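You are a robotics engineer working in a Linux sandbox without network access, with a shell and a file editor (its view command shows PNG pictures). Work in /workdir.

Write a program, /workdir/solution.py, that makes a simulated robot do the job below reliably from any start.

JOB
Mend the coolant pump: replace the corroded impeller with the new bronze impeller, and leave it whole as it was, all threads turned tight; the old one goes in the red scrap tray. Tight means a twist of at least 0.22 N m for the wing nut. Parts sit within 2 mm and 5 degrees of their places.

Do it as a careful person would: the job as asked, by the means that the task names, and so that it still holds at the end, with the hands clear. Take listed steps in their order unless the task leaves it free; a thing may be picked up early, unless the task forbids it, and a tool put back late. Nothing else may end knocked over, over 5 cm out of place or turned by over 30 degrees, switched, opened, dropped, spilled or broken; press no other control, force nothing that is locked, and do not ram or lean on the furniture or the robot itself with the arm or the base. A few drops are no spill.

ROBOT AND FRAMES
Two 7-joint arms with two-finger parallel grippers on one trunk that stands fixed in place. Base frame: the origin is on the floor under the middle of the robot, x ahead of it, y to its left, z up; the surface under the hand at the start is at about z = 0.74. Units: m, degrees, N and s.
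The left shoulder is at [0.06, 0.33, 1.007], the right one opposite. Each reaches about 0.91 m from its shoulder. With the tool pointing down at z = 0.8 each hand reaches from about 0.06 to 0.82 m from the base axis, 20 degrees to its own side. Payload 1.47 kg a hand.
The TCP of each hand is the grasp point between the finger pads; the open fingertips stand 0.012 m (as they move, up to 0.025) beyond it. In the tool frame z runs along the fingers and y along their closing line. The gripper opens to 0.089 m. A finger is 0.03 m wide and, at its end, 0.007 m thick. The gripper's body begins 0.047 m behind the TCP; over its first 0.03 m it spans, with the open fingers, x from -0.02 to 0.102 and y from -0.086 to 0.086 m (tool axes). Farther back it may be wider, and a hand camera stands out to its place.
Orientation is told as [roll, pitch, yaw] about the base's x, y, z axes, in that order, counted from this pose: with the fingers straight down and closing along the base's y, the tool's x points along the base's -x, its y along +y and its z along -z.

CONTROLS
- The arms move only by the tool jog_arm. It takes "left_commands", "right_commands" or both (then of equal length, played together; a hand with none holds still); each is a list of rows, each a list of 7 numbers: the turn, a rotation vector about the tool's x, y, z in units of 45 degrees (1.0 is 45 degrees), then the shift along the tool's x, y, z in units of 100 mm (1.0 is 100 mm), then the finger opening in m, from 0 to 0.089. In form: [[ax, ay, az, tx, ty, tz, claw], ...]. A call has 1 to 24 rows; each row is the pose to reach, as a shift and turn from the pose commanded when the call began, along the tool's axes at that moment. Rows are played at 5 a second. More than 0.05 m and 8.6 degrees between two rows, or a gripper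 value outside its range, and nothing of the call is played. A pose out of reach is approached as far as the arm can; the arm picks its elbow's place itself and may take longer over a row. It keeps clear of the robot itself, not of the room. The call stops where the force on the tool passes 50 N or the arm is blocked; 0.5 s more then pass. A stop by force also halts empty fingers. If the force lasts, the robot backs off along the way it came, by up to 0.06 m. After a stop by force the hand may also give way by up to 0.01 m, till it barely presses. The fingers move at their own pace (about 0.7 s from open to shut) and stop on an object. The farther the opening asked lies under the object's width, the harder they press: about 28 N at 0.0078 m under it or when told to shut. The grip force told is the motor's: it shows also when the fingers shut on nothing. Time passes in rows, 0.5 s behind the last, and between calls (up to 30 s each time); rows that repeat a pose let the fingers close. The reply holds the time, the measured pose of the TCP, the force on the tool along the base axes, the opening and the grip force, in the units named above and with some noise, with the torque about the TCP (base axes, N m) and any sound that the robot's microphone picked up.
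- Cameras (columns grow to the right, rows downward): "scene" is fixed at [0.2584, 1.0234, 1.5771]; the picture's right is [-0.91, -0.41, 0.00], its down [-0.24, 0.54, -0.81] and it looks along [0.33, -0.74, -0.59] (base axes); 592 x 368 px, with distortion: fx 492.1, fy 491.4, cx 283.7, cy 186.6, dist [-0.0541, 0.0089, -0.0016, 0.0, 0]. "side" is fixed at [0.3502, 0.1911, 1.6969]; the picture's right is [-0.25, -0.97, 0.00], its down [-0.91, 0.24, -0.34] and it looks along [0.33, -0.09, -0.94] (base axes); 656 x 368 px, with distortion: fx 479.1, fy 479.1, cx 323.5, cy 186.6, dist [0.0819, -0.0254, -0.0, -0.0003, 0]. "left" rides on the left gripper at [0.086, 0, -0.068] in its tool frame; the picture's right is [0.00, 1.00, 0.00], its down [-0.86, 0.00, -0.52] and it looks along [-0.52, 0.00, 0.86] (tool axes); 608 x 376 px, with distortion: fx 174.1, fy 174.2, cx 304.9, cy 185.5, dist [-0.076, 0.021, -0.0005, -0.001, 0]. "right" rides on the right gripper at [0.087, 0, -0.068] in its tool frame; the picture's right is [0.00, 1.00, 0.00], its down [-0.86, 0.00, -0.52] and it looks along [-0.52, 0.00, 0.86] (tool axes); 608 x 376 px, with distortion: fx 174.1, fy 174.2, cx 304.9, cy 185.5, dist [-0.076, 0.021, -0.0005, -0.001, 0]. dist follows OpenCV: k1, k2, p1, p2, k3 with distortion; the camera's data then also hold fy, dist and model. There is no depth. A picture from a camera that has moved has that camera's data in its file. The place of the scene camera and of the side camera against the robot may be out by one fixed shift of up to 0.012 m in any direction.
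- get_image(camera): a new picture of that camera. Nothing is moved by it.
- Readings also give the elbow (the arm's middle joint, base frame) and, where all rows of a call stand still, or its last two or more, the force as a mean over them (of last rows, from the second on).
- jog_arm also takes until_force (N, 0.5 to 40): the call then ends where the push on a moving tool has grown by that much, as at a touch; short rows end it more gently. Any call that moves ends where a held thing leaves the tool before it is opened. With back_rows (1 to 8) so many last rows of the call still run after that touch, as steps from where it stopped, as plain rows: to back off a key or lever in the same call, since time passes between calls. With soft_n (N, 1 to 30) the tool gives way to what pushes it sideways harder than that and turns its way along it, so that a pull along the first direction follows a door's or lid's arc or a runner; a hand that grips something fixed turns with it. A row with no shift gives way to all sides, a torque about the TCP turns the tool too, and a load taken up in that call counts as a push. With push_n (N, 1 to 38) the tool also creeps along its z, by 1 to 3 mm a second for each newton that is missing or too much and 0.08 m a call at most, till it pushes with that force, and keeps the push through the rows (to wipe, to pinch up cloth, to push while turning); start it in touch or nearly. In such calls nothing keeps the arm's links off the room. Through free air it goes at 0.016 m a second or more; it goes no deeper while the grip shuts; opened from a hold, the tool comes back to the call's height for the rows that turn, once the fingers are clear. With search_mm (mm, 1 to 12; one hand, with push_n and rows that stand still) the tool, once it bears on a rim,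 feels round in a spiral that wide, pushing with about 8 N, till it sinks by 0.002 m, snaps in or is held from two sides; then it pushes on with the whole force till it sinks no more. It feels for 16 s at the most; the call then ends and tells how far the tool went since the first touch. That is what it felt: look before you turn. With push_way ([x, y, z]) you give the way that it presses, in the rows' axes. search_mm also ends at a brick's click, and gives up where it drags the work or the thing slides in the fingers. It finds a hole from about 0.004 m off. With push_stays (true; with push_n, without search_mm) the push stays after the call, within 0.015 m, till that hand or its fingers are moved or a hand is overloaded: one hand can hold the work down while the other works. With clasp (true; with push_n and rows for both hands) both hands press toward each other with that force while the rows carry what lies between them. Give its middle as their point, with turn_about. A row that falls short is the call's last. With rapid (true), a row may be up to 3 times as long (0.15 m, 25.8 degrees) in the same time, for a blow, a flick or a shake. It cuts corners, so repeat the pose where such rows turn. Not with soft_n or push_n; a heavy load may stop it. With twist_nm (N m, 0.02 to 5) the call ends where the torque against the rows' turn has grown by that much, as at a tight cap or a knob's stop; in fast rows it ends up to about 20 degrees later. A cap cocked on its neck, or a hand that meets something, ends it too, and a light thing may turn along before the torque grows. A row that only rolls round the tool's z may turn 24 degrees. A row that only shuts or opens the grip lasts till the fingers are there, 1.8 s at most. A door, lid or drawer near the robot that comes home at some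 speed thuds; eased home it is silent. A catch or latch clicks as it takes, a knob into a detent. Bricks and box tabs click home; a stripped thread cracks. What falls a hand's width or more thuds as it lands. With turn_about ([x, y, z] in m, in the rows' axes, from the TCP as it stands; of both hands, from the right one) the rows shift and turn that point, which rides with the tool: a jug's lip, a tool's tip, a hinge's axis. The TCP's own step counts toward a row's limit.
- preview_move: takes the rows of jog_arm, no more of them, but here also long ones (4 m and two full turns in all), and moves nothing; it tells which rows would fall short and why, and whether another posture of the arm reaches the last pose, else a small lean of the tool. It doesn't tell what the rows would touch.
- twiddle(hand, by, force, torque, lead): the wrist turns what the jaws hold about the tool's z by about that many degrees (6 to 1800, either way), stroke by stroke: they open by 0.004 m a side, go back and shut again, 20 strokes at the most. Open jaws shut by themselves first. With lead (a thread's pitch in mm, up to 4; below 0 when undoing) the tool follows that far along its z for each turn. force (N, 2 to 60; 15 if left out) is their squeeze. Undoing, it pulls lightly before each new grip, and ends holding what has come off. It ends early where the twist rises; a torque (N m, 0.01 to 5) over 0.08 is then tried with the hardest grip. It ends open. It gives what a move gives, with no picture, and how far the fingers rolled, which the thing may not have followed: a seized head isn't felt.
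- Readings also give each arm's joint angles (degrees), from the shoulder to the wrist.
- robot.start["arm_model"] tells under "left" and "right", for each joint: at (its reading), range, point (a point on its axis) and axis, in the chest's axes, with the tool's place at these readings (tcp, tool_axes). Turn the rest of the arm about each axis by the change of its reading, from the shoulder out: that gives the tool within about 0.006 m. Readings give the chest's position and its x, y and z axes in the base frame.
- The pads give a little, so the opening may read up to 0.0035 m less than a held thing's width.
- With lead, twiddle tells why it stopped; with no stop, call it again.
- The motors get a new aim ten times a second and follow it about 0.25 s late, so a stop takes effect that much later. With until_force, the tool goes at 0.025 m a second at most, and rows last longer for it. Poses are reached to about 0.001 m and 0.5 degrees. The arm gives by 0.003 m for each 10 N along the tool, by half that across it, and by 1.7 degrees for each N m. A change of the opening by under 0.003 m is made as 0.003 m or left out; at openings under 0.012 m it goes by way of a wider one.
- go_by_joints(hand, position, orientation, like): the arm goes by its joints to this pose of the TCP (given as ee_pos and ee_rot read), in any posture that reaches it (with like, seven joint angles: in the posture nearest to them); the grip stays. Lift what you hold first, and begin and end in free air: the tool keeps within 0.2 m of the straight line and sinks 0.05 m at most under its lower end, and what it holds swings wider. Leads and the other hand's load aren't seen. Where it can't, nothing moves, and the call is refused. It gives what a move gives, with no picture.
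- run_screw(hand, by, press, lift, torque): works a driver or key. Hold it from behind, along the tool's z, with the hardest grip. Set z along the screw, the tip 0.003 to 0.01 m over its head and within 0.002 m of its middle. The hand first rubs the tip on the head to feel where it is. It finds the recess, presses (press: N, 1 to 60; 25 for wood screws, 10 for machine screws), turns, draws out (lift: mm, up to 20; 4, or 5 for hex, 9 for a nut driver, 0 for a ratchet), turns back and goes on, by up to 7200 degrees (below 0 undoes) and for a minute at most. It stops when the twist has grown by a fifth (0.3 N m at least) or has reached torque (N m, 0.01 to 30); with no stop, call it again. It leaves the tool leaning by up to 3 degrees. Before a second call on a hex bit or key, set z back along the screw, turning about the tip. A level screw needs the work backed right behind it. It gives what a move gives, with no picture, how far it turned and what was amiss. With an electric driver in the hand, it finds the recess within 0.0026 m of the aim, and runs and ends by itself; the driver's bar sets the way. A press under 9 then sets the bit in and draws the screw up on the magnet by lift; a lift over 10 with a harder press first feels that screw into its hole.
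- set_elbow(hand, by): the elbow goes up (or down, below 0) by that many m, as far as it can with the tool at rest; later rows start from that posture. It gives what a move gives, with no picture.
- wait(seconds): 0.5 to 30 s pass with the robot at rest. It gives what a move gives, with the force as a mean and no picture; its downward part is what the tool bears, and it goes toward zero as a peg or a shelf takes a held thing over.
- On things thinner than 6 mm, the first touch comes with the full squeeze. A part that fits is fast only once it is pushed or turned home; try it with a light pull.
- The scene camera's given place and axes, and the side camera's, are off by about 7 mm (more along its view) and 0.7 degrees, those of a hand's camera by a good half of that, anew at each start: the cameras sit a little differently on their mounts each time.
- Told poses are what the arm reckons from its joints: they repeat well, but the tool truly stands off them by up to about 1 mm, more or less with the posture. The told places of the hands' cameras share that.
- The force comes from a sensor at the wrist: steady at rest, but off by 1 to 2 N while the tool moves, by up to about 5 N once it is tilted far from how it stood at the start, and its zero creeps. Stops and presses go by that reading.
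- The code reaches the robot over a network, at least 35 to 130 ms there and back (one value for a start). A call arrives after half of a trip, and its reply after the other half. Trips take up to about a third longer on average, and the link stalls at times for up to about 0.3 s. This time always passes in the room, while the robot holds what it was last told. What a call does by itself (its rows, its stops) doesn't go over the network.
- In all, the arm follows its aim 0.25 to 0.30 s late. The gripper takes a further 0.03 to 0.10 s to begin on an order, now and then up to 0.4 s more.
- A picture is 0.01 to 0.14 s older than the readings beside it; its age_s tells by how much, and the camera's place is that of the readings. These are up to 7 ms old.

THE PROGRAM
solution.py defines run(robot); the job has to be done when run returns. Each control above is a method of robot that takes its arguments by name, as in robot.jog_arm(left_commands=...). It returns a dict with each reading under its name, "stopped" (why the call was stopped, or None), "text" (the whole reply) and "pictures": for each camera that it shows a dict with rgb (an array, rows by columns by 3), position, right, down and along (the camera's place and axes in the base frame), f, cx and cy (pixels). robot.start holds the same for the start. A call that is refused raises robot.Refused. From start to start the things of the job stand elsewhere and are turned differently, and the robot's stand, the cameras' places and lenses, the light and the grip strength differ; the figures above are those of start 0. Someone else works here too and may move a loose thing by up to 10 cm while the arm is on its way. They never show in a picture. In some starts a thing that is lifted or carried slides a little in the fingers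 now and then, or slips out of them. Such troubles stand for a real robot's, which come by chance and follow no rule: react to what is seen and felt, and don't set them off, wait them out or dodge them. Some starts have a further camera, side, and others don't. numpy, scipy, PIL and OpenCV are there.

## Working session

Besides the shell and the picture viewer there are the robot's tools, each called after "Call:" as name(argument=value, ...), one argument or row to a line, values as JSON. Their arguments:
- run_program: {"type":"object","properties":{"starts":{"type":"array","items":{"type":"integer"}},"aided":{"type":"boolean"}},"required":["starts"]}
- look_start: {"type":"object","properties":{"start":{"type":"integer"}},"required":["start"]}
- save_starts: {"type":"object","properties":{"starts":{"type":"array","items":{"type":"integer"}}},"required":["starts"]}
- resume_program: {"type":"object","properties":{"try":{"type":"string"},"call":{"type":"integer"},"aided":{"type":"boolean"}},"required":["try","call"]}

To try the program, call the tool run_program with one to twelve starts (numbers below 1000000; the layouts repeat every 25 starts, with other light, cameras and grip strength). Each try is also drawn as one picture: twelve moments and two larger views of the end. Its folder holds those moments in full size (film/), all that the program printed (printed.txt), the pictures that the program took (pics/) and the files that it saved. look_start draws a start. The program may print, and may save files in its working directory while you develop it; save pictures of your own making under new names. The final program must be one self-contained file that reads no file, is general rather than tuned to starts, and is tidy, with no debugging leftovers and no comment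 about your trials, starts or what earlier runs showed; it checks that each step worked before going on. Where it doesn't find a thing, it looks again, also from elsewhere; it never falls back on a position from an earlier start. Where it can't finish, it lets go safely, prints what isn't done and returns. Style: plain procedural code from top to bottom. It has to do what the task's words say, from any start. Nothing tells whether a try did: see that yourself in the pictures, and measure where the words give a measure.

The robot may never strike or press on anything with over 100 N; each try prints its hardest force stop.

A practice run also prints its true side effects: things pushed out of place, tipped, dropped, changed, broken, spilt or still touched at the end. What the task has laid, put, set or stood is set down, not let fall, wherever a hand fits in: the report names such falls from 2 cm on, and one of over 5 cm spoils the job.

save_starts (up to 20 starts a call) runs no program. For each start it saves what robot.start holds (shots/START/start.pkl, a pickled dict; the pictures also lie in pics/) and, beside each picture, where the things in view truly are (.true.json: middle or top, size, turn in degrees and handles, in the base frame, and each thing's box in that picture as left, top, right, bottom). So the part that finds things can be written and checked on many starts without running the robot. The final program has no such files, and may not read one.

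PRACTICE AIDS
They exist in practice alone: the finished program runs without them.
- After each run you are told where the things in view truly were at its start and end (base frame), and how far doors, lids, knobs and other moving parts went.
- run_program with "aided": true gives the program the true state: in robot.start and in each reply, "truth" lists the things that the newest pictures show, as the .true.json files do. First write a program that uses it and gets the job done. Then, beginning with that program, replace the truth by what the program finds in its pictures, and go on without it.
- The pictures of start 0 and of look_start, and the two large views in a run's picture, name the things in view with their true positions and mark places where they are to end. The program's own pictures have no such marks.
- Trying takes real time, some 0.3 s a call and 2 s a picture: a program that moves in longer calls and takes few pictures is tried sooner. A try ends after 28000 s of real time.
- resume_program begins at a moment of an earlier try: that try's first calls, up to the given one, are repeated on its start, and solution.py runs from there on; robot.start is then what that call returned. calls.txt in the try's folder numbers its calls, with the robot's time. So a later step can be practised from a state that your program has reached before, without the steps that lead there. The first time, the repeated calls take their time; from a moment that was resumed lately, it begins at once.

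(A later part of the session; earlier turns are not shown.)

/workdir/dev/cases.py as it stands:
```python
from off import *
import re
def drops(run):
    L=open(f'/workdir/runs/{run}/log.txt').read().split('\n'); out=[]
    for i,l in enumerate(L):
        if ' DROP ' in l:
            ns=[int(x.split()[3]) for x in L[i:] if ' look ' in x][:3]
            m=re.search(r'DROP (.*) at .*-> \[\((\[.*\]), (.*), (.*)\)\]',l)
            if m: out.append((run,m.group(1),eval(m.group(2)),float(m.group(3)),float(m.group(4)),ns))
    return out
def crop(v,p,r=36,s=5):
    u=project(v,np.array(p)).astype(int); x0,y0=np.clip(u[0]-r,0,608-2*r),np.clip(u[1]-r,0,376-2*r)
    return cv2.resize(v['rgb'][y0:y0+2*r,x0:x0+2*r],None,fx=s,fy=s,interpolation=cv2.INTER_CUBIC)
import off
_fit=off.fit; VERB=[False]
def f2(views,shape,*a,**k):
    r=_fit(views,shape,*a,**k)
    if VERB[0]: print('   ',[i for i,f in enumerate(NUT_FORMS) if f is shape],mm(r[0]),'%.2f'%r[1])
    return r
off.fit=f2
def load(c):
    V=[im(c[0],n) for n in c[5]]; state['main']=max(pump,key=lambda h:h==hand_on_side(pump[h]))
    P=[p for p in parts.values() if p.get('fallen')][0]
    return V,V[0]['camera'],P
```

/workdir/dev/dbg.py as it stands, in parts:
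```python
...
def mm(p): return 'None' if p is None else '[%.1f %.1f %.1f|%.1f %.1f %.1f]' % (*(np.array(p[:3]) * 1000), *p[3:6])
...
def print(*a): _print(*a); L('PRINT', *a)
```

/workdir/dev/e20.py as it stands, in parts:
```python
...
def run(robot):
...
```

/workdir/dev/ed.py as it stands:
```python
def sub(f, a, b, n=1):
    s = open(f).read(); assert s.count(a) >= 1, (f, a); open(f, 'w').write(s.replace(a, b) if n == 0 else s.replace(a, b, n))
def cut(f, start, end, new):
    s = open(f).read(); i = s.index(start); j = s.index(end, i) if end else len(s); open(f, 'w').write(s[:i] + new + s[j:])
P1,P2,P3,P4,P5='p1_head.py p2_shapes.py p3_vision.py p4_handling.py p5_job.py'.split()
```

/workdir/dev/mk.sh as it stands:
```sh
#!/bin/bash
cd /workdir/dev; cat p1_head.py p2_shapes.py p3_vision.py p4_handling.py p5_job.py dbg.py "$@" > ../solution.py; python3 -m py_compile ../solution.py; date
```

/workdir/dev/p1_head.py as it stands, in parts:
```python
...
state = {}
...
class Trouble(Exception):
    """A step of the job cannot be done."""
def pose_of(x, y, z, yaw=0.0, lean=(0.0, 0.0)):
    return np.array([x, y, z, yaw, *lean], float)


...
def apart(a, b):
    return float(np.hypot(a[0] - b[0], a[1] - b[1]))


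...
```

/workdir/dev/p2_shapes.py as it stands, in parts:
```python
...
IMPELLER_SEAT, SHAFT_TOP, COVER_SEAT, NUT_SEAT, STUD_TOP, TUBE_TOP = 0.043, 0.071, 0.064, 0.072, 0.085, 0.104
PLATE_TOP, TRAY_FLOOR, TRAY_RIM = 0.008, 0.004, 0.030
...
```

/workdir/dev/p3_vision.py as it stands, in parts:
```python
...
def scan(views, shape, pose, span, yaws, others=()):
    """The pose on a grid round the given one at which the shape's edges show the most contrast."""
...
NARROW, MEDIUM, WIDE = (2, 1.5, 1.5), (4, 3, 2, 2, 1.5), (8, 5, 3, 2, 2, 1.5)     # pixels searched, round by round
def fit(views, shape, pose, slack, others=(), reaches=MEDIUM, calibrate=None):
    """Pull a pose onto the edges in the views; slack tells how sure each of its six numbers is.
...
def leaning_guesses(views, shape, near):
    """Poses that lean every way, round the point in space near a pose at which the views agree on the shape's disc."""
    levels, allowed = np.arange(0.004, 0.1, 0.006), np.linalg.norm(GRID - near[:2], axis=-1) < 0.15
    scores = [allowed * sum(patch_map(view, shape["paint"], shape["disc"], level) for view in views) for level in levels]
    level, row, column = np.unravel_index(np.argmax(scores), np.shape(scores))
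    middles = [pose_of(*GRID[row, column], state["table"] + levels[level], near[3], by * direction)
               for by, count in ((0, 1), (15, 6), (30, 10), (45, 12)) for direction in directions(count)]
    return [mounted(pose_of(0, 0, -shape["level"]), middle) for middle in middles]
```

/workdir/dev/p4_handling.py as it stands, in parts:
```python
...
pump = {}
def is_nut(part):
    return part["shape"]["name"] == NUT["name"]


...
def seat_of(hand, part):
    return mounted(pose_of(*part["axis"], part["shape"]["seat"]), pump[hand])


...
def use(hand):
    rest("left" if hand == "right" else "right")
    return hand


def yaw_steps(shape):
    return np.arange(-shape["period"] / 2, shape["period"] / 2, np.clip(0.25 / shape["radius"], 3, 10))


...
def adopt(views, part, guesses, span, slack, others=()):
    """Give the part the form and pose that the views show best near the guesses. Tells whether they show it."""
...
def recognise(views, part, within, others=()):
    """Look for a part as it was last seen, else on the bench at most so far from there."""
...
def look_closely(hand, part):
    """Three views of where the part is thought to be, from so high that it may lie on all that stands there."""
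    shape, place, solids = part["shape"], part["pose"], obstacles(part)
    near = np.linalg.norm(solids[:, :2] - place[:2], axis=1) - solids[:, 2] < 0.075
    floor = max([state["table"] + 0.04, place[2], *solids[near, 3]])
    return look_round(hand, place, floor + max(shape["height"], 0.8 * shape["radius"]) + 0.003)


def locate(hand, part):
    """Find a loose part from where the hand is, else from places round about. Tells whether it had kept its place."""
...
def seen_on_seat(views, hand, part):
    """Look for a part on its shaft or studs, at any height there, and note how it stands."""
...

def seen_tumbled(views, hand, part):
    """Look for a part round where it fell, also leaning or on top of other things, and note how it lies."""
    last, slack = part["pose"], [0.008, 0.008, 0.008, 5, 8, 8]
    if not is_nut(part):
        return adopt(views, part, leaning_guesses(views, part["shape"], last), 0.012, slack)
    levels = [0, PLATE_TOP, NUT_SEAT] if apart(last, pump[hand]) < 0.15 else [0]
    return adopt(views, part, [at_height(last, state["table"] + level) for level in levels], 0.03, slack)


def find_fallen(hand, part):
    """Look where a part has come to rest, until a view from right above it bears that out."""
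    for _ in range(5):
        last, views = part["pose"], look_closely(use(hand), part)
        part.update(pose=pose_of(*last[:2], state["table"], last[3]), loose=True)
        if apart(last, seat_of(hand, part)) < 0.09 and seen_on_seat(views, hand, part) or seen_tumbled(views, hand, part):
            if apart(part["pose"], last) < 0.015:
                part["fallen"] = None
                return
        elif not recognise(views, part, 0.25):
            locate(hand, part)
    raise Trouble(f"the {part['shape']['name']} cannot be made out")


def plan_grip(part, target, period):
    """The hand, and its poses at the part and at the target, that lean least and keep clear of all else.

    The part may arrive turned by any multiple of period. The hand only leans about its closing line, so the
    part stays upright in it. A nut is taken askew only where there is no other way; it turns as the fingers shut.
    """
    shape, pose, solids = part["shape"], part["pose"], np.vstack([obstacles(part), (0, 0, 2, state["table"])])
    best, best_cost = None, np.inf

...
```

Call:
run_program(
  starts=[1,4,5,6,8,9,11,12,13,14,15,16],
  aided=true,
)

```text
start 1: the program ran to its end; ended at 815 s after 471 calls; force stops 1, the hardest at 50 N; side effects: none; picture: runs/030_start1/film.png
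truly, at the start (base frame, m): bronze impeller middle [0.637, 0.302, 0.754], turned -11.0 degrees; pump cover middle [0.671, 0.13, 0.824], turned -90.0 degrees; wing nut middle [0.726, 0.13, 0.822], turned -90.0 degrees; wing nut middle [0.627, 0.187, 0.822], turned -90.0 degrees; wing nut middle [0.627, 0.073, 0.822], turned -90.0 degrees; corroded impeller middle [0.66, 0.13, 0.797], turned -90.0 degrees; scrap top [0.589, -0.033, 0.744], turned -83.0 degrees; red scrap tray middle [0.589, -0.033, 0.755], turned -83.0 degrees
truly, at the end (base frame, m): bronze impeller middle [0.493, 0.169, 0.754], turned 132.0 degrees; pump cover middle [0.519, 0.369, 0.76], turned -76.0 degrees; wing nut middle [0.499, 0.147, 0.75], turned -154.0 degrees; wing nut middle [0.539, 0.246, 0.75], turned -148.0 degrees; wing nut middle [0.479, 0.091, 0.75], turned -173.0 degrees; corroded impeller middle [0.592, -0.032, 0.758], turned -113.0 degrees; scrap top [0.589, -0.033, 0.744], turned -83.0 degrees
the cover slipped out of the fingers; trying again
done park ('cover',)
the cover slipped out of the fingers; trying again
done fit_into_pump ('cover', 360)
the cover slipped out of the fingers; trying again
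done park ('cover',)
the corroded impeller slipped out of the fingers; trying again
done scrap_old_impeller ()
the bronze impeller slipped out of the fingers; trying again
done fit_into_pump ('new', 60)
the bronze impeller slipped out of the fingers; trying again
TROUBLE the bronze impeller is nowhere to be seen

start 4: the program ran to its end; ended at 951 s after 561 calls; force stops 0; side effects: none; picture: runs/030_start4/film.png
truly, at the start (base frame, m): bronze impeller middle [0.737, -0.015, 0.754], turned -109.0 degrees; pump cover middle [0.622, -0.07, 0.824], turned -90.0 degrees; wing nut middle [0.676, -0.07, 0.822], turned -90.0 degrees; wing nut middle [0.577, -0.013, 0.822], turned -90.0 degrees; wing nut middle [0.577, -0.127, 0.822], turned -90.0 degrees; corroded impeller middle [0.61, -0.07, 0.797], turned -90.0 degrees; scrap top [0.638, -0.288, 0.744], turned -114.0 degrees; red scrap tray middle [0.638, -0.288, 0.755], turned -114.0 degrees
truly, at the end (base frame, m): bronze impeller middle [0.61, -0.07, 0.797], turned -90.0 degrees; pump cover middle [0.622, -0.071, 0.824], turned -90.0 degrees; wing nut middle [0.465, -0.044, 0.75], turned -175.0 degrees; wing nut middle [0.464, -0.128, 0.75], turned 173.0 degrees; wing nut middle [0.489, 0.044, 0.75], turned -166.0 degrees; corroded impeller middle [0.641, -0.29, 0.758], turned -105.0 degrees; scrap top [0.638, -0.288, 0.744], turned -114.0 degrees
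the cover slipped out of the fingers; trying again
done park ('cover',)
the cover slipped out of the fingers; trying again
done fit_into_pump ('cover', 360)
the cover slipped out of the fingers; trying again
done park ('cover',)
the corroded impeller slipped out of the fingers; trying again
done scrap_old_impeller ()
the bronze impeller slipped out of the fingers; trying again
done fit_into_pump ('new', 60)
the bronze impeller slipped out of the fingers; trying again
done park ('new',)
the bronze impeller slipped out of the fingers; trying again
done fit_into_pump ('new', 60)
the cover slipped out of the fingers; trying again
done fit_into_pump ('cover', 360)

start 5: the program ran to its end; ended at 678 s after 349 calls; force stops 0; side effects: none; picture: runs/030_start5/film.png
truly, at the start (base frame, m): bronze impeller middle [0.706, 0.14, 0.754], turned -150.0 degrees; pump cover middle [0.672, -0.02, 0.824], turned -90.0 degrees; wing nut middle [0.726, -0.02, 0.822], turned -90.0 degrees; wing nut middle [0.627, 0.037, 0.822], turned -90.0 degrees; wing nut middle [0.627, -0.077, 0.822], turned -90.0 degrees; corroded impeller middle [0.66, -0.02, 0.797], turned -90.0 degrees; scrap top [0.681, -0.258, 0.744], turned -78.0 degrees
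truly, at the end (base frame, m): bronze impeller middle [0.706, 0.14, 0.754], turned -150.0 degrees; pump cover middle [0.47, -0.195, 0.76], turned 40.0 degrees; wing nut middle [0.513, -0.007, 0.75], turned -171.0 degrees; wing nut middle [0.44, -0.101, 0.747], turned 81.0 degrees; wing nut middle [0.525, 0.073, 0.75], turned -175.0 degrees; corroded impeller middle [0.747, -0.188, 0.756], turned 139.0 degrees; scrap top [0.676, -0.287, 0.744], turned -85.0 degrees
the cover slipped out of the fingers; trying again
done park ('cover',)
the cover slipped out of the fingers; trying again
done fit_into_pump ('cover', 360)
the cover slipped out of the fingers; trying again
done park ('cover',)
the corroded impeller slipped out of the fingers; trying again
TROUBLE the corroded impeller is nowhere to be seen

start 6: the program ran to its end; ended at 561 s after 282 calls; force stops 0; side effects: none; picture: runs/030_start6/film.png
truly, at the start (base frame, m): bronze impeller middle [0.725, -0.04, 0.754], turned -110.0 degrees; pump cover middle [0.622, -0.02, 0.824], turned -90.0 degrees; wing nut middle [0.676, -0.02, 0.822], turned -90.0 degrees; wing nut middle [0.577, 0.037, 0.822], turned -90.0 degrees; wing nut middle [0.577, -0.077, 0.822], turned -90.0 degrees; corroded impeller middle [0.61, -0.02, 0.797], turned -90.0 degrees; scrap top [0.612, -0.251, 0.744], turned -101.0 degrees; red scrap tray middle [0.612, -0.251, 0.755], turned -101.0 degrees
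truly, at the end (base frame, m): bronze impeller middle [0.725, -0.04, 0.754], turned -110.0 degrees; pump cover middle [0.463, -0.174, 0.76], turned -26.0 degrees; wing nut middle [0.464, 0.008, 0.75], turned -172.0 degrees; wing nut middle [0.465, -0.072, 0.75], turned 178.0 degrees; wing nut middle [0.488, 0.096, 0.75], turned -171.0 degrees; corroded impeller middle [0.61, -0.02, 0.797], turned -90.0 degrees; scrap top [0.612, -0.251, 0.744], turned -101.0 degrees; red scrap tray middle [0.612, -0.251, 0.755], turned -101.0 degrees
the cover slipped out of the fingers; trying again
the grip missed the cover; trying again
the grip missed the cover; trying again
the grip missed the cover; trying again
the grip missed the cover; trying again
the grip missed the cover; trying again
the grip missed the cover; trying again
the grip missed the cover; trying again
the grip missed the cover; trying again
the grip missed the cover; trying again
the grip missed the cover; trying again
the grip missed the cover; trying again
TROUBLE too many attempts went wrong

start 8: the program ran to its end; ended at 1098 s after 633 calls; force stops 0; side effects: none; picture: runs/030_start8/film.png
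truly, at the start (base frame, m): bronze impeller middle [0.423, 0.23, 0.754], turned 29.0 degrees; pump cover middle [0.621, 0.08, 0.824], turned -90.0 degrees; wing nut middle [0.676, 0.08, 0.822], turned -90.0 degrees; wing nut middle [0.577, 0.137, 0.822], turned -90.0 degrees; wing nut middle [0.577, 0.023, 0.822], turned -90.0 degrees; corroded impeller middle [0.61, 0.08, 0.797], turned -90.0 degrees; scrap top [0.64, -0.2, 0.744], turned -81.0 degrees; red scrap tray middle [0.64, -0.2, 0.755], turned -81.0 degrees
truly, at the end (base frame, m): bronze impeller middle [0.61, 0.08, 0.797], turned 30.0 degrees; pump cover middle [0.622, 0.08, 0.824], turned -89.0 degrees; wing nut middle [0.47, 0.11, 0.75], turned -17.0 degrees; wing nut middle [0.472, 0.139, 0.75], turned -160.0 degrees; wing nut middle [0.423, 0.005, 0.748], turned -3.0 degrees; corroded impeller middle [0.641, -0.2, 0.758], turned -92.0 degrees; scrap top [0.64, -0.2, 0.744], turned -81.0 degrees
the cover slipped out of the fingers; trying again
done park ('cover',)
the cover slipped out of the fingers; trying again
the cover slipped out of the fingers; trying again
done fit_into_pump ('cover', 360)
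the cover slipped out of the fingers; trying again
the cover slipped out of the fingers; trying again
done park ('cover',)
the corroded impeller slipped out of the fingers; trying again
done scrap_old_impeller ()
the bronze impeller slipped out of the fingers; trying again
the bronze impeller slipped out of the fingers; trying again
done fit_into_pump ('new', 60)
the bronze impeller slipped out of the fingers; trying again
done park ('new',)
the bronze impeller slipped out of the fingers; trying again
done fit_into_pump ('new', 60)
the cover slipped out of the fingers; trying again
done fit_into_pump ('cover', 360)

start 9: the program ran to its end; ended at 630 s after 307 calls; force stops 0; side effects: none; picture: runs/030_start9/film.png
truly, at the start (base frame, m): bronze impeller middle [0.59, 0.204, 0.754], turned -75.0 degrees; pump cover middle [0.621, 0.03, 0.824], turned -90.0 degrees; wing nut middle [0.676, 0.03, 0.822], turned -90.0 degrees; wing nut middle [0.577, 0.087, 0.822], turned -90.0 degrees; wing nut middle [0.577, -0.027, 0.822], turned -90.0 degrees; corroded impeller middle [0.61, 0.03, 0.797], turned -90.0 degrees; scrap top [0.651, -0.287, 0.744], turned -79.0 degrees; red scrap tray middle [0.651, -0.287, 0.755], turned -79.0 degrees
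truly, at the end (base frame, m): bronze impeller middle [0.59, 0.204, 0.754], turned -75.0 degrees; pump cover middle [0.572, 0.11, 0.825], turned -124.0 degrees; wing nut middle [0.465, 0.004, 0.75], turned 177.0 degrees; wing nut middle [0.452, 0.092, 0.75], turned -99.0 degrees; wing nut middle [0.488, -0.084, 0.75], turned 177.0 degrees; corroded impeller middle [0.61, 0.03, 0.797], turned -90.0 degrees; scrap top [0.651, -0.287, 0.744], turned -79.0 degrees
the cover slipped out of the fingers; trying again
done park ('cover',)
the cover slipped out of the fingers; trying again
done fit_into_pump ('cover', 360)
the cover slipped out of the fingers; trying again
TROUBLE the cover is nowhere to be seen

start 11: the program ran to its end; ended at 973 s after 572 calls; force stops 0; side effects: none; picture: runs/030_start11/film.png
truly, at the start (base frame, m): bronze impeller middle [0.71, 0.232, 0.754], turned 53.0 degrees; pump cover middle [0.621, 0.08, 0.824], turned -90.0 degrees; wing nut middle [0.676, 0.08, 0.822], turned -90.0 degrees; wing nut middle [0.577, 0.137, 0.822], turned -90.0 degrees; wing nut middle [0.577, 0.023, 0.822], turned -90.0 degrees; corroded impeller middle [0.61, 0.08, 0.797], turned -90.0 degrees; scrap top [0.534, -0.203, 0.744], turned -105.0 degrees; red scrap tray middle [0.534, -0.203, 0.755], turned -105.0 degrees
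truly, at the end (base frame, m): bronze impeller middle [0.61, 0.08, 0.797], turned 150.0 degrees; pump cover middle [0.622, 0.08, 0.824], turned -90.0 degrees; wing nut middle [0.38, 0.076, 0.75], turned -58.0 degrees; wing nut middle [0.472, 0.137, 0.75], turned -169.0 degrees; wing nut middle [0.493, -0.04, 0.75], turned 170.0 degrees; corroded impeller middle [0.537, -0.205, 0.758], turned -105.0 degrees; scrap top [0.534, -0.203, 0.744], turned -105.0 degrees; red scrap tray middle [0.534, -0.203, 0.755], turned -105.0 degrees
the cover slipped out of the fingers; trying again
done park ('cover',)
the cover slipped out of the fingers; trying again
done fit_into_pump ('cover', 360)
the cover slipped out of the fingers; trying again
done park ('cover',)
the corroded impeller slipped out of the fingers; trying again
done scrap_old_impeller ()
the bronze impeller slipped out of the fingers; trying again
done fit_into_pump ('new', 60)
the bronze impeller slipped out of the fingers; trying again
done park ('new',)
the bronze impeller slipped out of the fingers; trying again
done fit_into_pump ('new', 60)
the cover slipped out of the fingers; trying again
done fit_into_pump ('cover', 360)

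start 12: the program ran to its end; ended at 1015 s after 573 calls; force stops 0; side effects: none; picture: runs/030_start12/film.png
truly, at the start (base frame, m): bronze impeller middle [0.816, 0.27, 0.754], turned -81.0 degrees; pump cover middle [0.671, 0.08, 0.824], turned -90.0 degrees; wing nut middle [0.726, 0.08, 0.822], turned -90.0 degrees; wing nut middle [0.627, 0.137, 0.822], turned -90.0 degrees; wing nut middle [0.627, 0.023, 0.822], turned -90.0 degrees; corroded impeller middle [0.66, 0.08, 0.797], turned -90.0 degrees; scrap top [0.556, -0.115, 0.744], turned -61.0 degrees; red scrap tray middle [0.556, -0.115, 0.755], turned -61.0 degrees
truly, at the end (base frame, m): bronze impeller middle [0.66, 0.08, 0.797], turned 31.0 degrees; pump cover middle [0.671, 0.08, 0.824], turned -90.0 degrees; wing nut middle [0.516, 0.048, 0.75], turned -176.0 degrees; wing nut middle [0.52, 0.128, 0.75], turned -166.0 degrees; wing nut middle [0.548, 0.208, 0.75], turned 122.0 degrees; corroded impeller middle [0.556, -0.115, 0.758], turned -80.0 degrees; scrap top [0.556, -0.115, 0.744], turned -61.0 degrees
the cover slipped out of the fingers; trying again
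done park ('cover',)
the cover slipped out of the fingers; trying again
done fit_into_pump ('cover', 360)
the cover slipped out of the fingers; trying again
done park ('cover',)
the corroded impeller slipped out of the fingers; trying again
done scrap_old_impeller ()
the bronze impeller slipped out of the fingers; trying again
done fit_into_pump ('new', 60)
the bronze impeller slipped out of the fingers; trying again
done park ('new',)
the bronze impeller slipped out of the fingers; trying again
done fit_into_pump ('new', 60)
the cover slipped out of the fingers; trying again
done fit_into_pump ('cover', 360)

start 13: the program ran to its end; ended at 836 s after 475 calls; force stops 0; side effects: none; picture: runs/030_start13/film.png
truly, at the start (base frame, m): bronze impeller middle [0.63, 0.234, 0.754], turned 111.0 degrees; pump cover middle [0.621, 0.03, 0.824], turned -90.0 degrees; wing nut middle [0.676, 0.03, 0.822], turned -90.0 degrees; wing nut middle [0.577, 0.087, 0.822], turned -90.0 degrees; wing nut middle [0.577, -0.027, 0.822], turned -90.0 degrees; corroded impeller middle [0.61, 0.03, 0.797], turned -90.0 degrees; scrap top [0.508, -0.192, 0.744], turned -84.0 degrees; red scrap tray middle [0.508, -0.192, 0.755], turned -84.0 degrees
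truly, at the end (base frame, m): bronze impeller middle [0.452, 0.084, 0.754], turned 8.0 degrees; pump cover middle [0.486, 0.267, 0.76], turned 6.0 degrees; wing nut middle [0.392, 0.048, 0.747], turned 40.0 degrees; wing nut middle [0.464, -0.028, 0.75], turned 176.0 degrees; wing nut middle [0.48, 0.132, 0.75], turned -169.0 degrees; corroded impeller middle [0.507, -0.192, 0.758], turned -105.0 degrees; scrap top [0.508, -0.192, 0.744], turned -84.0 degrees; red scrap tray middle [0.508, -0.192, 0.755], turned -84.0 degrees
the cover slipped out of the fingers; trying again
done park ('cover',)
the cover slipped out of the fingers; trying again
done fit_into_pump ('cover', 360)
the cover slipped out of the fingers; trying again
the fingers met something beside the cover; trying again
the fingers met something beside the cover; trying again
done park ('cover',)
the corroded impeller slipped out of the fingers; trying again
done scrap_old_impeller ()
the bronze impeller slipped out of the fingers; trying again
done fit_into_pump ('new', 60)
the bronze impeller slipped out of the fingers; trying again
TROUBLE the bronze impeller is nowhere to be seen

start 14: the program ran to its end; ended at 958 s after 564 calls; force stops 0; side effects: none; picture: runs/030_start14/film.png
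truly, at the start (base frame, m): bronze impeller middle [0.763, 0.211, 0.754], turned 147.0 degrees; pump cover middle [0.671, 0.03, 0.824], turned -90.0 degrees; wing nut middle [0.726, 0.03, 0.822], turned -90.0 degrees; wing nut middle [0.627, 0.087, 0.822], turned -90.0 degrees; wing nut middle [0.627, -0.027, 0.822], turned -90.0 degrees; corroded impeller middle [0.66, 0.03, 0.797], turned -90.0 degrees; scrap top [0.61, -0.188, 0.744], turned -83.0 degrees; red scrap tray middle [0.61, -0.188, 0.755], turned -83.0 degrees
truly, at the end (base frame, m): bronze impeller middle [0.66, 0.03, 0.797], turned 150.0 degrees; pump cover middle [0.672, 0.03, 0.824], turned -90.0 degrees; wing nut middle [0.515, 0.06, 0.75], turned -170.0 degrees; wing nut middle [0.515, -0.02, 0.75], turned -167.0 degrees; wing nut middle [0.53, 0.139, 0.75], turned -173.0 degrees; corroded impeller middle [0.613, -0.188, 0.758], turned -102.0 degrees; scrap top [0.61, -0.188, 0.744], turned -83.0 degrees
the cover slipped out of the fingers; trying again
done park ('cover',)
the cover slipped out of the fingers; trying again
done fit_into_pump ('cover', 360)
the cover slipped out of the fingers; trying again
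done park ('cover',)
the corroded impeller slipped out of the fingers; trying again
done scrap_old_impeller ()
the bronze impeller slipped out of the fingers; trying again
done fit_into_pump ('new', 60)
the bronze impeller slipped out of the fingers; trying again
done park ('new',)
the bronze impeller slipped out of the fingers; trying again
done fit_into_pump ('new', 60)
the cover slipped out of the fingers; trying again
done fit_into_pump ('cover', 360)

start 15: the program ran to its end; ended at 655 s after 350 calls; force stops 0; side effects: none; picture: runs/030_start15/film.png
truly, at the start (base frame, m): bronze impeller middle [0.476, 0.366, 0.754], turned -99.0 degrees; pump cover middle [0.621, 0.13, 0.824], turned -90.0 degrees; wing nut middle [0.676, 0.13, 0.822], turned -90.0 degrees; wing nut middle [0.577, 0.187, 0.822], turned -90.0 degrees; wing nut middle [0.577, 0.073, 0.822], turned -90.0 degrees; corroded impeller middle [0.61, 0.13, 0.797], turned -90.0 degrees; scrap top [0.539, -0.156, 0.744], turned -75.0 degrees; red scrap tray middle [0.539, -0.156, 0.755], turned -75.0 degrees
truly, at the end (base frame, m): bronze impeller middle [0.476, 0.366, 0.754], turned -99.0 degrees; pump cover middle [0.63, 0.338, 0.76], turned -61.0 degrees; wing nut middle [0.464, 0.148, 0.75], turned -164.0 degrees; wing nut middle [0.463, 0.068, 0.75], turned -173.0 degrees; wing nut middle [0.48, 0.228, 0.75], turned -152.0 degrees; corroded impeller middle [0.607, 0.119, 0.824], turned -99.0 degrees; scrap top [0.539, -0.156, 0.744], turned -75.0 degrees; red scrap tray middle [0.539, -0.156, 0.755], turned -75.0 degrees
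the cover slipped out of the fingers; trying again
done park ('cover',)
the cover slipped out of the fingers; trying again
done fit_into_pump ('cover', 360)
the cover slipped out of the fingers; trying again
done park ('cover',)
the corroded impeller slipped out of the fingers; trying again
TROUBLE the corroded impeller is nowhere to be seen

start 16: the program ran to its end; ended at 1037 s after 610 calls; force stops 0; side effects: none; picture: runs/030_start16/film.png
truly, at the start (base frame, m): bronze impeller middle [0.766, 0.278, 0.754], turned 38.0 degrees; pump cover middle [0.622, -0.02, 0.824], turned -90.0 degrees; wing nut middle [0.676, -0.02, 0.822], turned -90.0 degrees; wing nut middle [0.577, 0.037, 0.822], turned -90.0 degrees; wing nut middle [0.577, -0.077, 0.822], turned -90.0 degrees; corroded impeller middle [0.61, -0.02, 0.797], turned -90.0 degrees; scrap top [0.6, -0.287, 0.744], turned -121.0 degrees; red scrap tray middle [0.6, -0.287, 0.755], turned -121.0 degrees
truly, at the end (base frame, m): bronze impeller middle [0.61, -0.02, 0.797], turned -90.0 degrees; pump cover middle [0.621, -0.02, 0.824], turned -90.0 degrees; wing nut middle [0.463, -0.046, 0.75], turned 180.0 degrees; wing nut middle [0.443, 0.043, 0.75], turned -107.0 degrees; wing nut middle [0.483, -0.127, 0.75], turned 174.0 degrees; corroded impeller middle [0.6, -0.288, 0.758], turned -11.0 degrees; scrap top [0.6, -0.287, 0.744], turned -121.0 degrees; red scrap tray middle [0.6, -0.287, 0.755], turned -121.0 degrees
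the cover slipped out of the fingers; trying again
done park ('cover',)
the cover slipped out of the fingers; trying again
done fit_into_pump ('cover', 360)
the cover slipped out of the fingers; trying again
done park ('cover',)
the corroded impeller slipped out of the fingers; trying again
done scrap_old_impeller ()
the bronze impeller slipped out of the fingers; trying again
the bronze impeller slipped out of the fingers; trying again
done fit_into_pump ('new', 60)
the bronze impeller slipped out of the fingers; trying again
done park ('new',)
the bronze impeller slipped out of the fingers; trying again
done fit_into_pump ('new', 60)
the cover slipped out of the fingers; trying again
done fit_into_pump ('cover', 360)
```

```bash
cd /workdir/runs; awk '/DROP/{f=1} f' 030_start6/log.txt | grep -v '   fit\|look\|RECOVER' | cut -c1-230 | head -16; echo; grep -B8 -A3 'force' 030_start1/log.txt | grep -v '   fit\|look\|RECOVER' | grep -B8 -A3 '50\|passed' | cut -c1-230 | tail -24; echo; grep -B7 'met something' 030_start13/log.txt | grep -v '   fit\|look' | cut -c1-230; cd ../dev; cat > /tmp/v.py <<'E'
import sys; sys.path.insert(0,'/workdir/dev')
from cases import *
rows=[]
for s in (6,9,15,5):
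    c=drops(f'030_start{s}')[-1]
    V,h,P=load(c); sh=P['shape']; last=P['pose']
    G=leaning_guesses(V,sh,last)
    R=[fit(V,sh,scan(V,sh,g,0.012,yaw_steps(sh)),[0.008,0.008,0.008,5,8,8],(),WIDE) for g in G]; R.sort(key=lambda r:-r[1])
    print(c[:5],c[5],'last',mm(last),'mid',mm(G[0]),mm(R[0][0]),R[0][1])
    rows.append(np.hstack([v['rgb'] for v in V]))
cv2.imwrite('/workdir/v/a.png',np.vstack(rows)[...,::-1])
E
python3 /tmp/v.py
```

```text
 398.9 #158 DROP cover at [540.4 -88.4 840.2|-3.7 0.1 0.1] -> [([0.526, -0.122, 0.814], -56.0, 100)] pump [609.7 -19.4 740.2|0.2 -0.0 -0.0]
 398.9 #158 PRINT the cover slipped out of the fingers; trying again
 402.4 #160   fingers 0.046 r [524.2 -105.1 859.8|-5.6 -0.1 -0.2] F [-0.4, -0.2, 0.1] T [0.03, -0.05, -0.01] o 0.0461 0.0
 431.9 #181   FOUND cover [467.7 -163.2 772.3|4.1 -0.1 -0.1] True [([0.463, -0.174, 0.76], -26.0, 180)]
 431.9 #181   plan cover [467.7 -163.2 772.3|4.1 -0.1 -0.1] ('right', '[467.6 -163.1 788.3|-7.7 -0.1 -0.1]', '[436.0 -192.0 756.2|-17.7 0.0 0.0]') cpu 0.2
 446.8 #185   located cover True [467.8 -162.9 772.3|4.1 -0.1 0.1] [([0.463, -0.174, 0.76], -26.0, 180)]
 451.2 #188   fingers 0.000 r [467.4 -163.0 788.1|-7.8 -0.2 -0.1] F [-0.3, -0.2, 0.0] T [0.03, -0.05, -0.01] o 0.0 21.9
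 451.2 #188 PRINT the grip missed the cover; trying again
 452.4 #189   fingers 0.046 r [467.6 -163.0 788.1|-7.8 -0.2 -0.2] F [-0.4, -0.4, -0.2] T [0.06, -0.07, -0.01] o 0.0457 0.1
 454.0 #190   plan cover [467.8 -162.9 772.3|4.1 -0.1 0.1] ('right', '[467.8 -162.9 788.3|-7.7 -0.1 0.1]', '[436.0 -192.0 756.2|-17.7 0.0 0.0]') cpu 0.2
 457.3 #194   located cover True [467.8 -163.1 772.3|4.1 -0.1 0.1] [([0.463, -0.174, 0.76], -26.0, 180)]
 461.7 #197   fingers 0.000 r [467.7 -162.7 788.4|-7.8 -0.2 -0.1] F [-0.4, -0.3, -0.2] T [0.04, -0.06, -0.01] o 0.0 22.7
 461.7 #197 PRINT the grip missed the cover; trying again
 462.9 #198   fingers 0.046 r [467.7 -162.7 788.4|-7.8 -0.2 -0.1] F [-0.2, 0.0, -0.1] T [0.01, -0.04, -0.01] o 0.0461 0.0
 464.5 #199   plan cover [467.8 -163.1 772.3|4.1 -0.1 0.1] ('right', '[467.8 -163.1 788.3|-7.7 -0.1 0.1]', '[436.0 -192.0 756.2|-17.7 0.0 0.0]') cpu 0.2
 467.2 #203   located cover True [467.7 -163.1 772.2|4.0 -0.1 0.1] [([0.463, -0.174, 0.76], -26.0, 180)]

 369.9 #142   grip [0.5 0.0 -2.1|2339.8 -0.0 0.0] -> [0.5 0.0 -2.1|2339.8 -0.0 0.0] [([0.479, 0.091, 0.785], -173.0, 0)]
 374.6 #144   lower True sank 9.7 l [479.9 92.1 742.0|6.1 -0.0 0.2] F [0.4, 0.0, -0.1] T [0.02, 0.1, 0.0] o 0.016 27.9
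 375.8 #145   fingers 0.046 l [480.0 92.0 742.0|6.1 -0.0 0.2] F [0.3, -0.3, -0.2] T [0.06, 0.07, 0.01] o 0.046 0.0
 376.6 #146   released wing nut [480.4 92.1 739.9|2345.9 -0.0 0.2] [([0.479, 0.091, 0.75], -173.0, 0)]
 376.6 #146 STEP park
 376.6 #146   plan cover [661.0 132.2 803.6|0.1 0.0 0.0] ('left', '[661.0 132.2 819.6|11.8 0.0 0.0]', '[508.0 368.0 755.6|41.8 0.0 0.0]') cpu 0.1
 385.9 #153   fingers 0.000 l [661.2 131.7 819.5|11.6 0.1 0.0] F [-0.3, -0.5, 0.0] T [-0.19, -0.06, -0.03] o 0.0428 27.8
 390.2 #157    !! jog_arm ['stopped in row 2 (left hand): the force on the tool passed its limit at 50 N (the readings are from after the stop); the commanded']
 391.4 #157 DROP cover at [635.4 171.4 838.9|5.3 -0.1 -0.0] -> [([0.659, 0.184, 0.836], -81.0, 19)] pump [661.0 132.2 739.6|0.1 0.0 -0.0]
 391.4 #157 PRINT the cover slipped out of the fingers; trying again

 555.7 #267    !! jog_arm ['left hand out of reach, approached as far as the arm can: row 12 (row 12: joint 7 at its end (1 is at the shoulder); short by 0.00']
 570.0 #268    !! jog_arm ['left hand out of reach, approached as far as the arm can: row 1 (row 1: joint 3, 7 at its end (1 is at the shoulder); short by 0.0']
 573.0 #271   located cover True [577.7 86.0 797.1|3.7 -26.9 -15.6] [([0.583, 0.097, 0.817], -90.0, 31)]
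 573.0 #272    !! jog_arm ['left hand out of reach, approached as far as the arm can: row 1 (row 1: joint 3, 7 at its end (1 is at the shoulder); short by 0.0']
 574.2 #273    !! jog_arm ['left hand out of reach, approached as far as the arm can: row 2 (row 2: joint 3, 7 at its end (1 is at the shoulder); short by 0.0']
 575.3 #273 PRINT the fingers met something beside the cover; trying again
--
 575.3 #273   plan cover [577.7 86.0 797.1|3.7 -26.9 -15.6] ('left', '[573.5 93.1 810.8|24.8 -26.9 -15.6]', '[488.0 256.0 756.1|24.8 0.0 0.0]') cpu 0.1
 576.4 #275    !! jog_arm ['left hand out of reach, approached as far as the arm can: row 1 (row 1: joint 3, 7 at its end (1 is at the shoulder); short by 0.0']
 579.1 #278   located cover True [577.7 86.0 797.0|3.7 -26.8 -15.6] [([0.583, 0.097, 0.817], -90.0, 31)]
 579.1 #279    !! jog_arm ['left hand out of reach, approached as far as the arm can: row 1 (row 1: joint 3, 7 at its end (1 is at the shoulder); short by 0.0']
 580.4 #280    !! jog_arm ['left hand out of reach, approached as far as the arm can: row 4 (row 4: joint 3, 7 at its end (1 is at the shoulder); short by 0.0']
 581.8 #280 PRINT the fingers met something beside the cover; trying again
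('030_start6', 'cover', [0.526, -0.122, 0.814], -56.0, 100.0) [12, 13, 14] last [523.0 -105.7 740.2|-4.7 0.1 0.0] mid [472.0 -160.0 784.2|-4.7 0.0 0.0] [467.9 -163.5 772.1|4.1 -0.1 -0.1] 0.7315573770491803
('030_start9', 'cover', [0.572, 0.11, 0.825], -124.0, 67.0) [27, 28, 29] last [527.0 119.2 740.0|10.1 0.1 -0.1] mid [576.0 84.0 808.0|10.1 0.0 0.0] [576.9 90.6 815.5|-18.9 -46.8 -31.6] 0.2930591259640103
('030_start15', 'corroded impeller', [0.607, 0.119, 0.824], -99.0, 9.0) [32, 33, 34] last [592.8 61.8 740.0|-8.8 0.2 -0.1] mid [612.0 112.0 800.0|-8.8 0.0 0.0] [601.0 117.9 799.5|-26.0 18.9 17.5] 0.2897822445561139
('030_start5', 'corroded impeller', [0.747, -0.188, 0.756], 139.0, 173.0) [32, 33, 34] last [669.4 -142.1 738.9|-4.2 0.2 -0.1] mid [744.0 -188.0 756.9|-4.2 0.0 0.0] [746.5 -187.6 765.8|-28.2 -6.0 2.2] 0.30486008836524303
```

View /workdir/v/a.png

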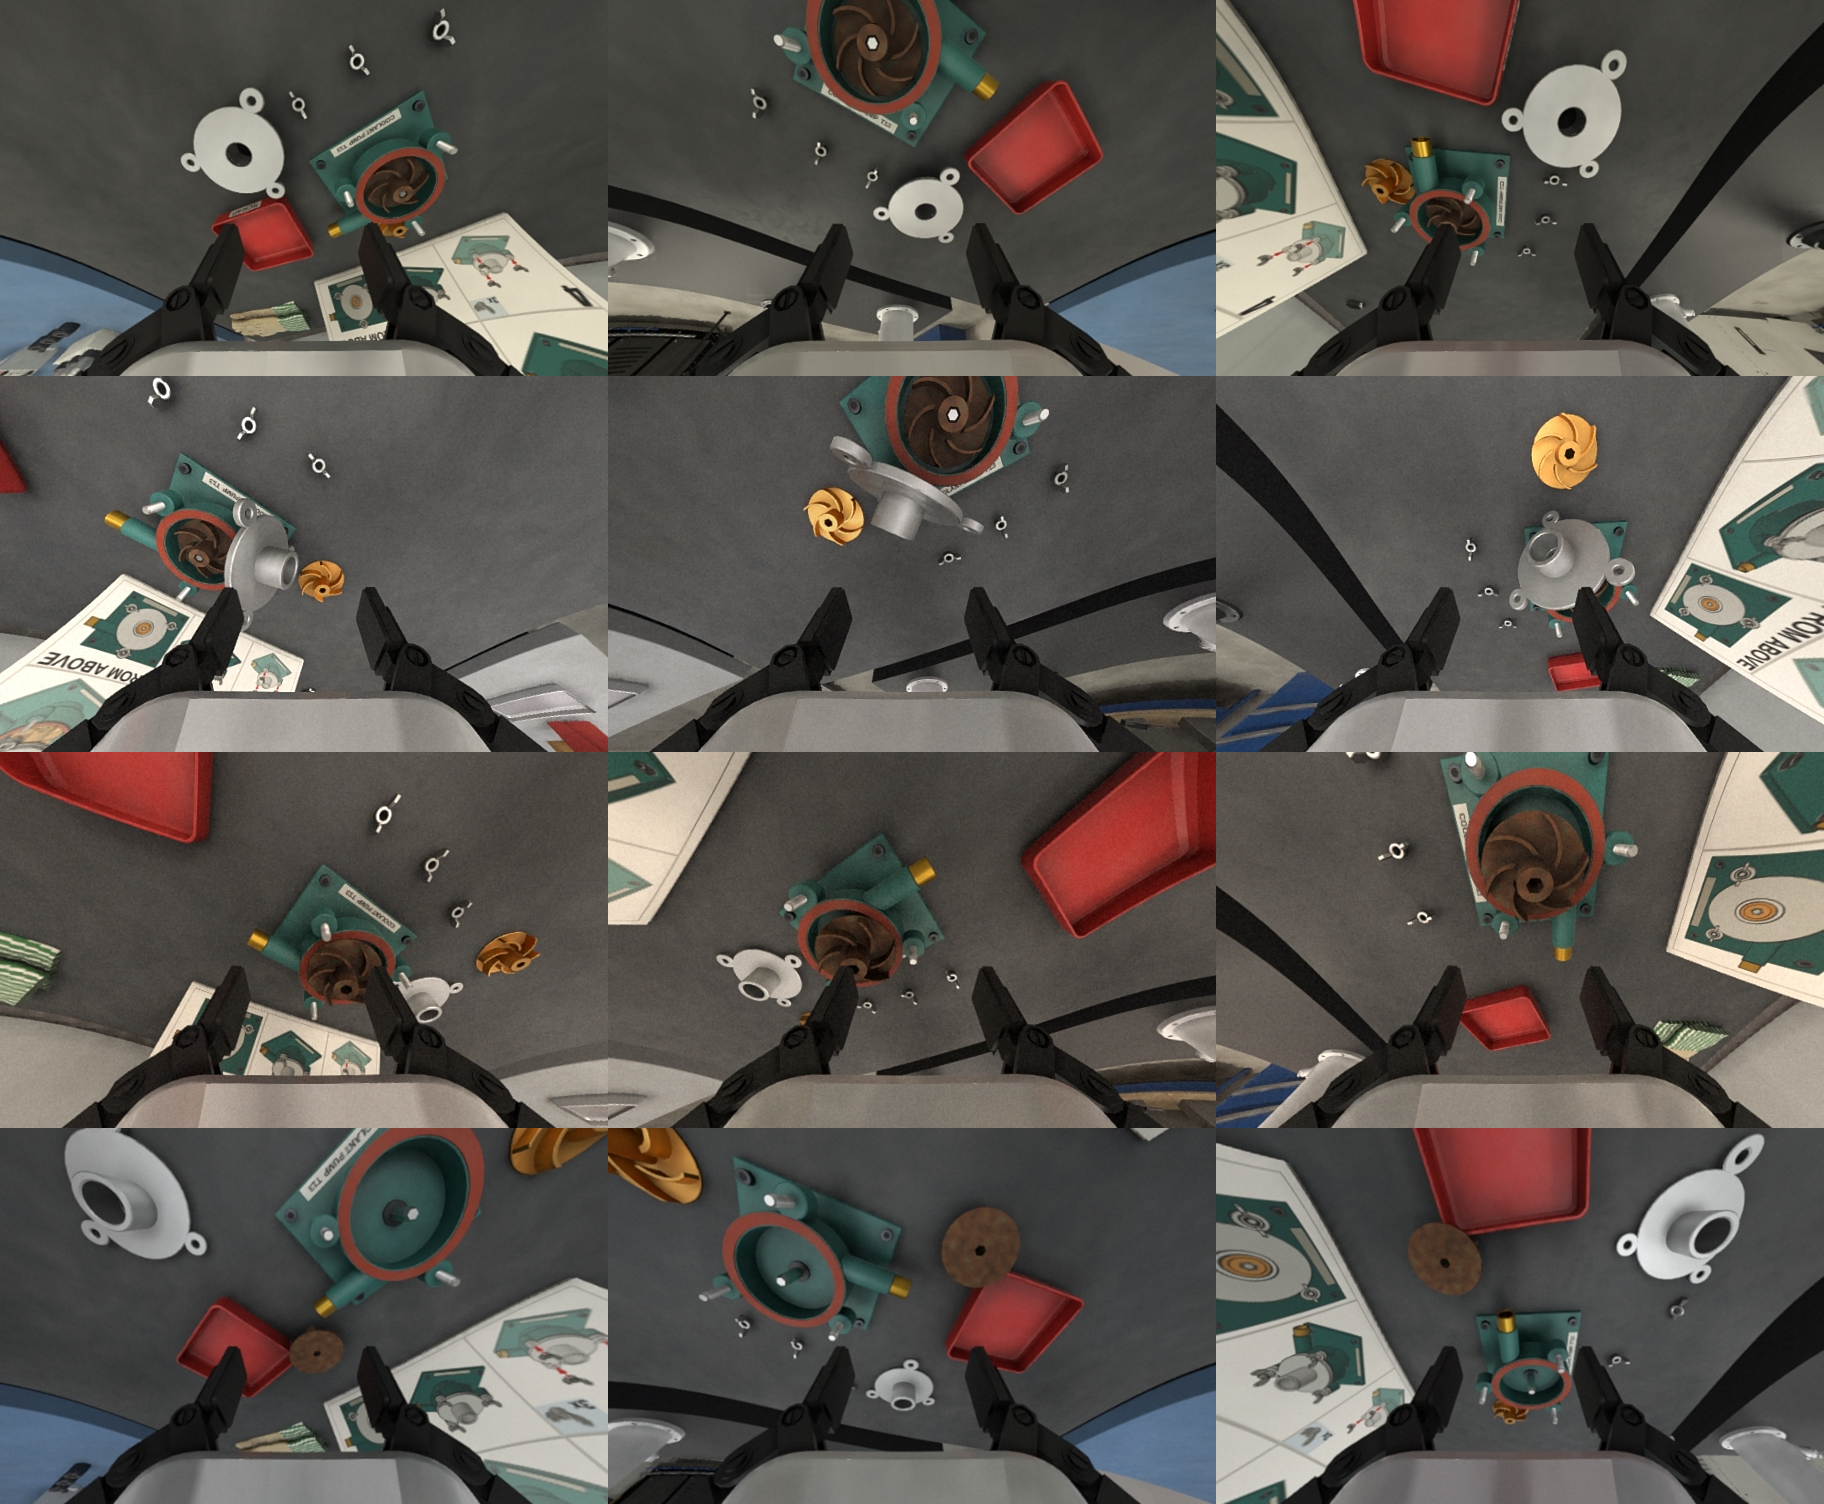

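```bash
cd /workdir/dev; cat > /tmp/edit.py <<'E'
exec(open('ed.py').read())
cut(P4,'def seen_tumbled(','def plan_grip(','''def find_fallen(hand, part):
    """Look where a part has come to rest, also leaning or on other things, until a view from above bears that out."""
    for attempt in range(6):
        last, views = part["pose"], look_closely(use(hand), part)
        if is_nut(part):
            levels = [0, PLATE_TOP, NUT_SEAT] if apart(last, pump[hand]) < 0.15 else [0]
            guesses, span = [pose_of(*last[:2], state["table"] + level, last[3]) for level in levels], 0.03
        else:
            guesses, span = leaning_guesses(views, part["shape"], last), 0.012
        part.update(pose=guesses[0], loose=True)
        seated = apart(last, seat_of(hand, part)) < 0.09 and seen_on_seat(views, hand, part)
        if seated or adopt(views, part, guesses, span, [0.006, 0.006, 0.006, 5, 8, 8]):
            if apart(part["pose"], last) < 0.015:
                part["fallen"] = None
                return
        elif (attempt or is_nut(part)) and not recognise(views, part, 0.25):
            locate(hand, part)
    raise Trouble(f"the {part['shape']['name']} cannot be made out")


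''')
sub(P3,'((0, 1), (15, 6), (30, 10), (45, 12))','((0, 1), (15, 6), (30, 10), (45, 12), (60, 12))')
E
python3 /tmp/edit.py; cat > /tmp/v.py <<'E'
import sys; sys.path.insert(0,'/workdir/dev')
from cases import *
from multiprocessing import Pool
cv2.setNumThreads(1)
def job(c):
    try: V,h,P=load(c)
    except IndexError: return None
    sh=P['shape']; last=P['pose']; t0=time.time()
    G=leaning_guesses(V,sh,last)
    R=[fit(V,sh,scan(V,sh,g,0.012,yaw_steps(sh)),[0.006,0.006,0.006,5,8,8],(),WIDE) for g in G]
    R.sort(key=lambda r:-r[1])
    return f"{c[0]} {c[1][:6]} {c[4]} -> {mm(R[0][0])} "+' '.join('%.2f'%r[1] for r in R[:3])
C=[c for run in sorted(glob.glob('/workdir/runs/030_start*')) for c in drops(run.split('/')[-1]) if len(c[5])==3 and c[1]!='wing nut' and (8<c[4]<90)]
with Pool(2) as p:
    for r in p.imap(job,C):
        if r: print(r)
E
OMP_NUM_THREADS=1 python3 /tmp/v.py; ./mk.sh; mkdir -p bak6; cp p?_*.py bak6/
```

```text
030_start1 cover 19.0 -> [642.3 183.6 820.2|8.4 -1.1 18.3] 0.83 0.83 0.83
030_start1 cover 31.0 -> [628.3 188.3 796.8|4.3 -27.0 -15.6] 0.88 0.88 0.88
030_start11 cover 10.0 -> [587.3 130.0 804.5|-8.9 -10.1 2.0] 0.91 0.91 0.90
030_start12 cover 42.0 -> [700.7 154.5 776.6|-0.5 -34.7 22.9] 0.84 0.84 0.35
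030_start12 cover 37.0 -> [689.7 170.1 773.0|10.7 -36.6 6.9] 0.83 0.82 0.77
030_start12 corrod 47.0 -> [627.6 23.4 821.0|-27.3 46.8 -4.3] 0.70 0.70 0.70
030_start13 cover 31.0 -> [578.4 86.6 797.0|-34.0 -27.4 -15.6] 0.90 0.90 0.90
030_start13 cover 31.0 -> [577.7 86.1 797.1|3.7 -27.0 -15.7] 0.90 0.90 0.90
030_start13 corrod 32.0 -> [588.9 -3.2 812.4|11.8 -27.0 17.4] 0.73 0.73 0.73
030_start14 cover 31.0 -> [628.1 85.2 797.5|33.3 -27.3 -15.7] 0.86 0.86 0.86
030_start15 cover 33.0 -> [614.0 234.5 770.1|11.5 -32.4 7.7] 0.92 0.92 0.91
030_start15 cover 33.0 -> [621.8 234.2 769.9|28.3 -32.5 6.6] 0.92 0.92 0.92
030_start15 corrod 9.0 -> [601.0 117.9 799.6|-26.0 18.9 17.4] 0.28 0.27 0.27
030_start16 cover 46.0 -> [535.1 1.3 778.3|-18.2 -8.7 -44.1] 0.83 0.83 0.82
030_start16 cover 29.0 -> [502.1 28.1 766.1|-4.9 0.7 -28.6] 0.88 0.88 0.88
030_start16 corrod 45.0 -> [605.0 -54.7 811.6|-17.3 -44.0 7.5] 0.51 0.51 0.51
030_start4 cover 32.0 -> [577.3 -124.9 796.5|29.1 27.3 -15.8] 0.90 0.90 0.90
030_start5 cover 32.0 -> [626.9 -75.9 795.9|-60.1 27.3 -15.8] 0.91 0.91 0.91
030_start5 cover 43.0 -> [578.9 -93.1 775.6|20.5 19.4 -37.9] 0.82 0.82 0.82
030_start8 cover 31.0 -> [578.2 24.7 797.6|5.4 27.4 -15.7] 0.91 0.91 0.91
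030_start8 cover 35.0 -> [527.6 -2.1 771.9|11.4 13.1 -32.8] 0.88 0.88 0.88
030_start8 bronze 11.0 -> [555.4 196.3 748.1|18.2 -11.0 -0.6] 0.90 0.90 0.90
030_start9 cover 32.0 -> [509.7 76.3 768.8|-27.9 -9.9 -30.5] 0.92 0.42 0.38
030_start9 cover 67.0 -> [574.3 92.9 810.7|-10.8 -54.6 -37.9] 0.72 0.31 0.30
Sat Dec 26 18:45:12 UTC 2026
```

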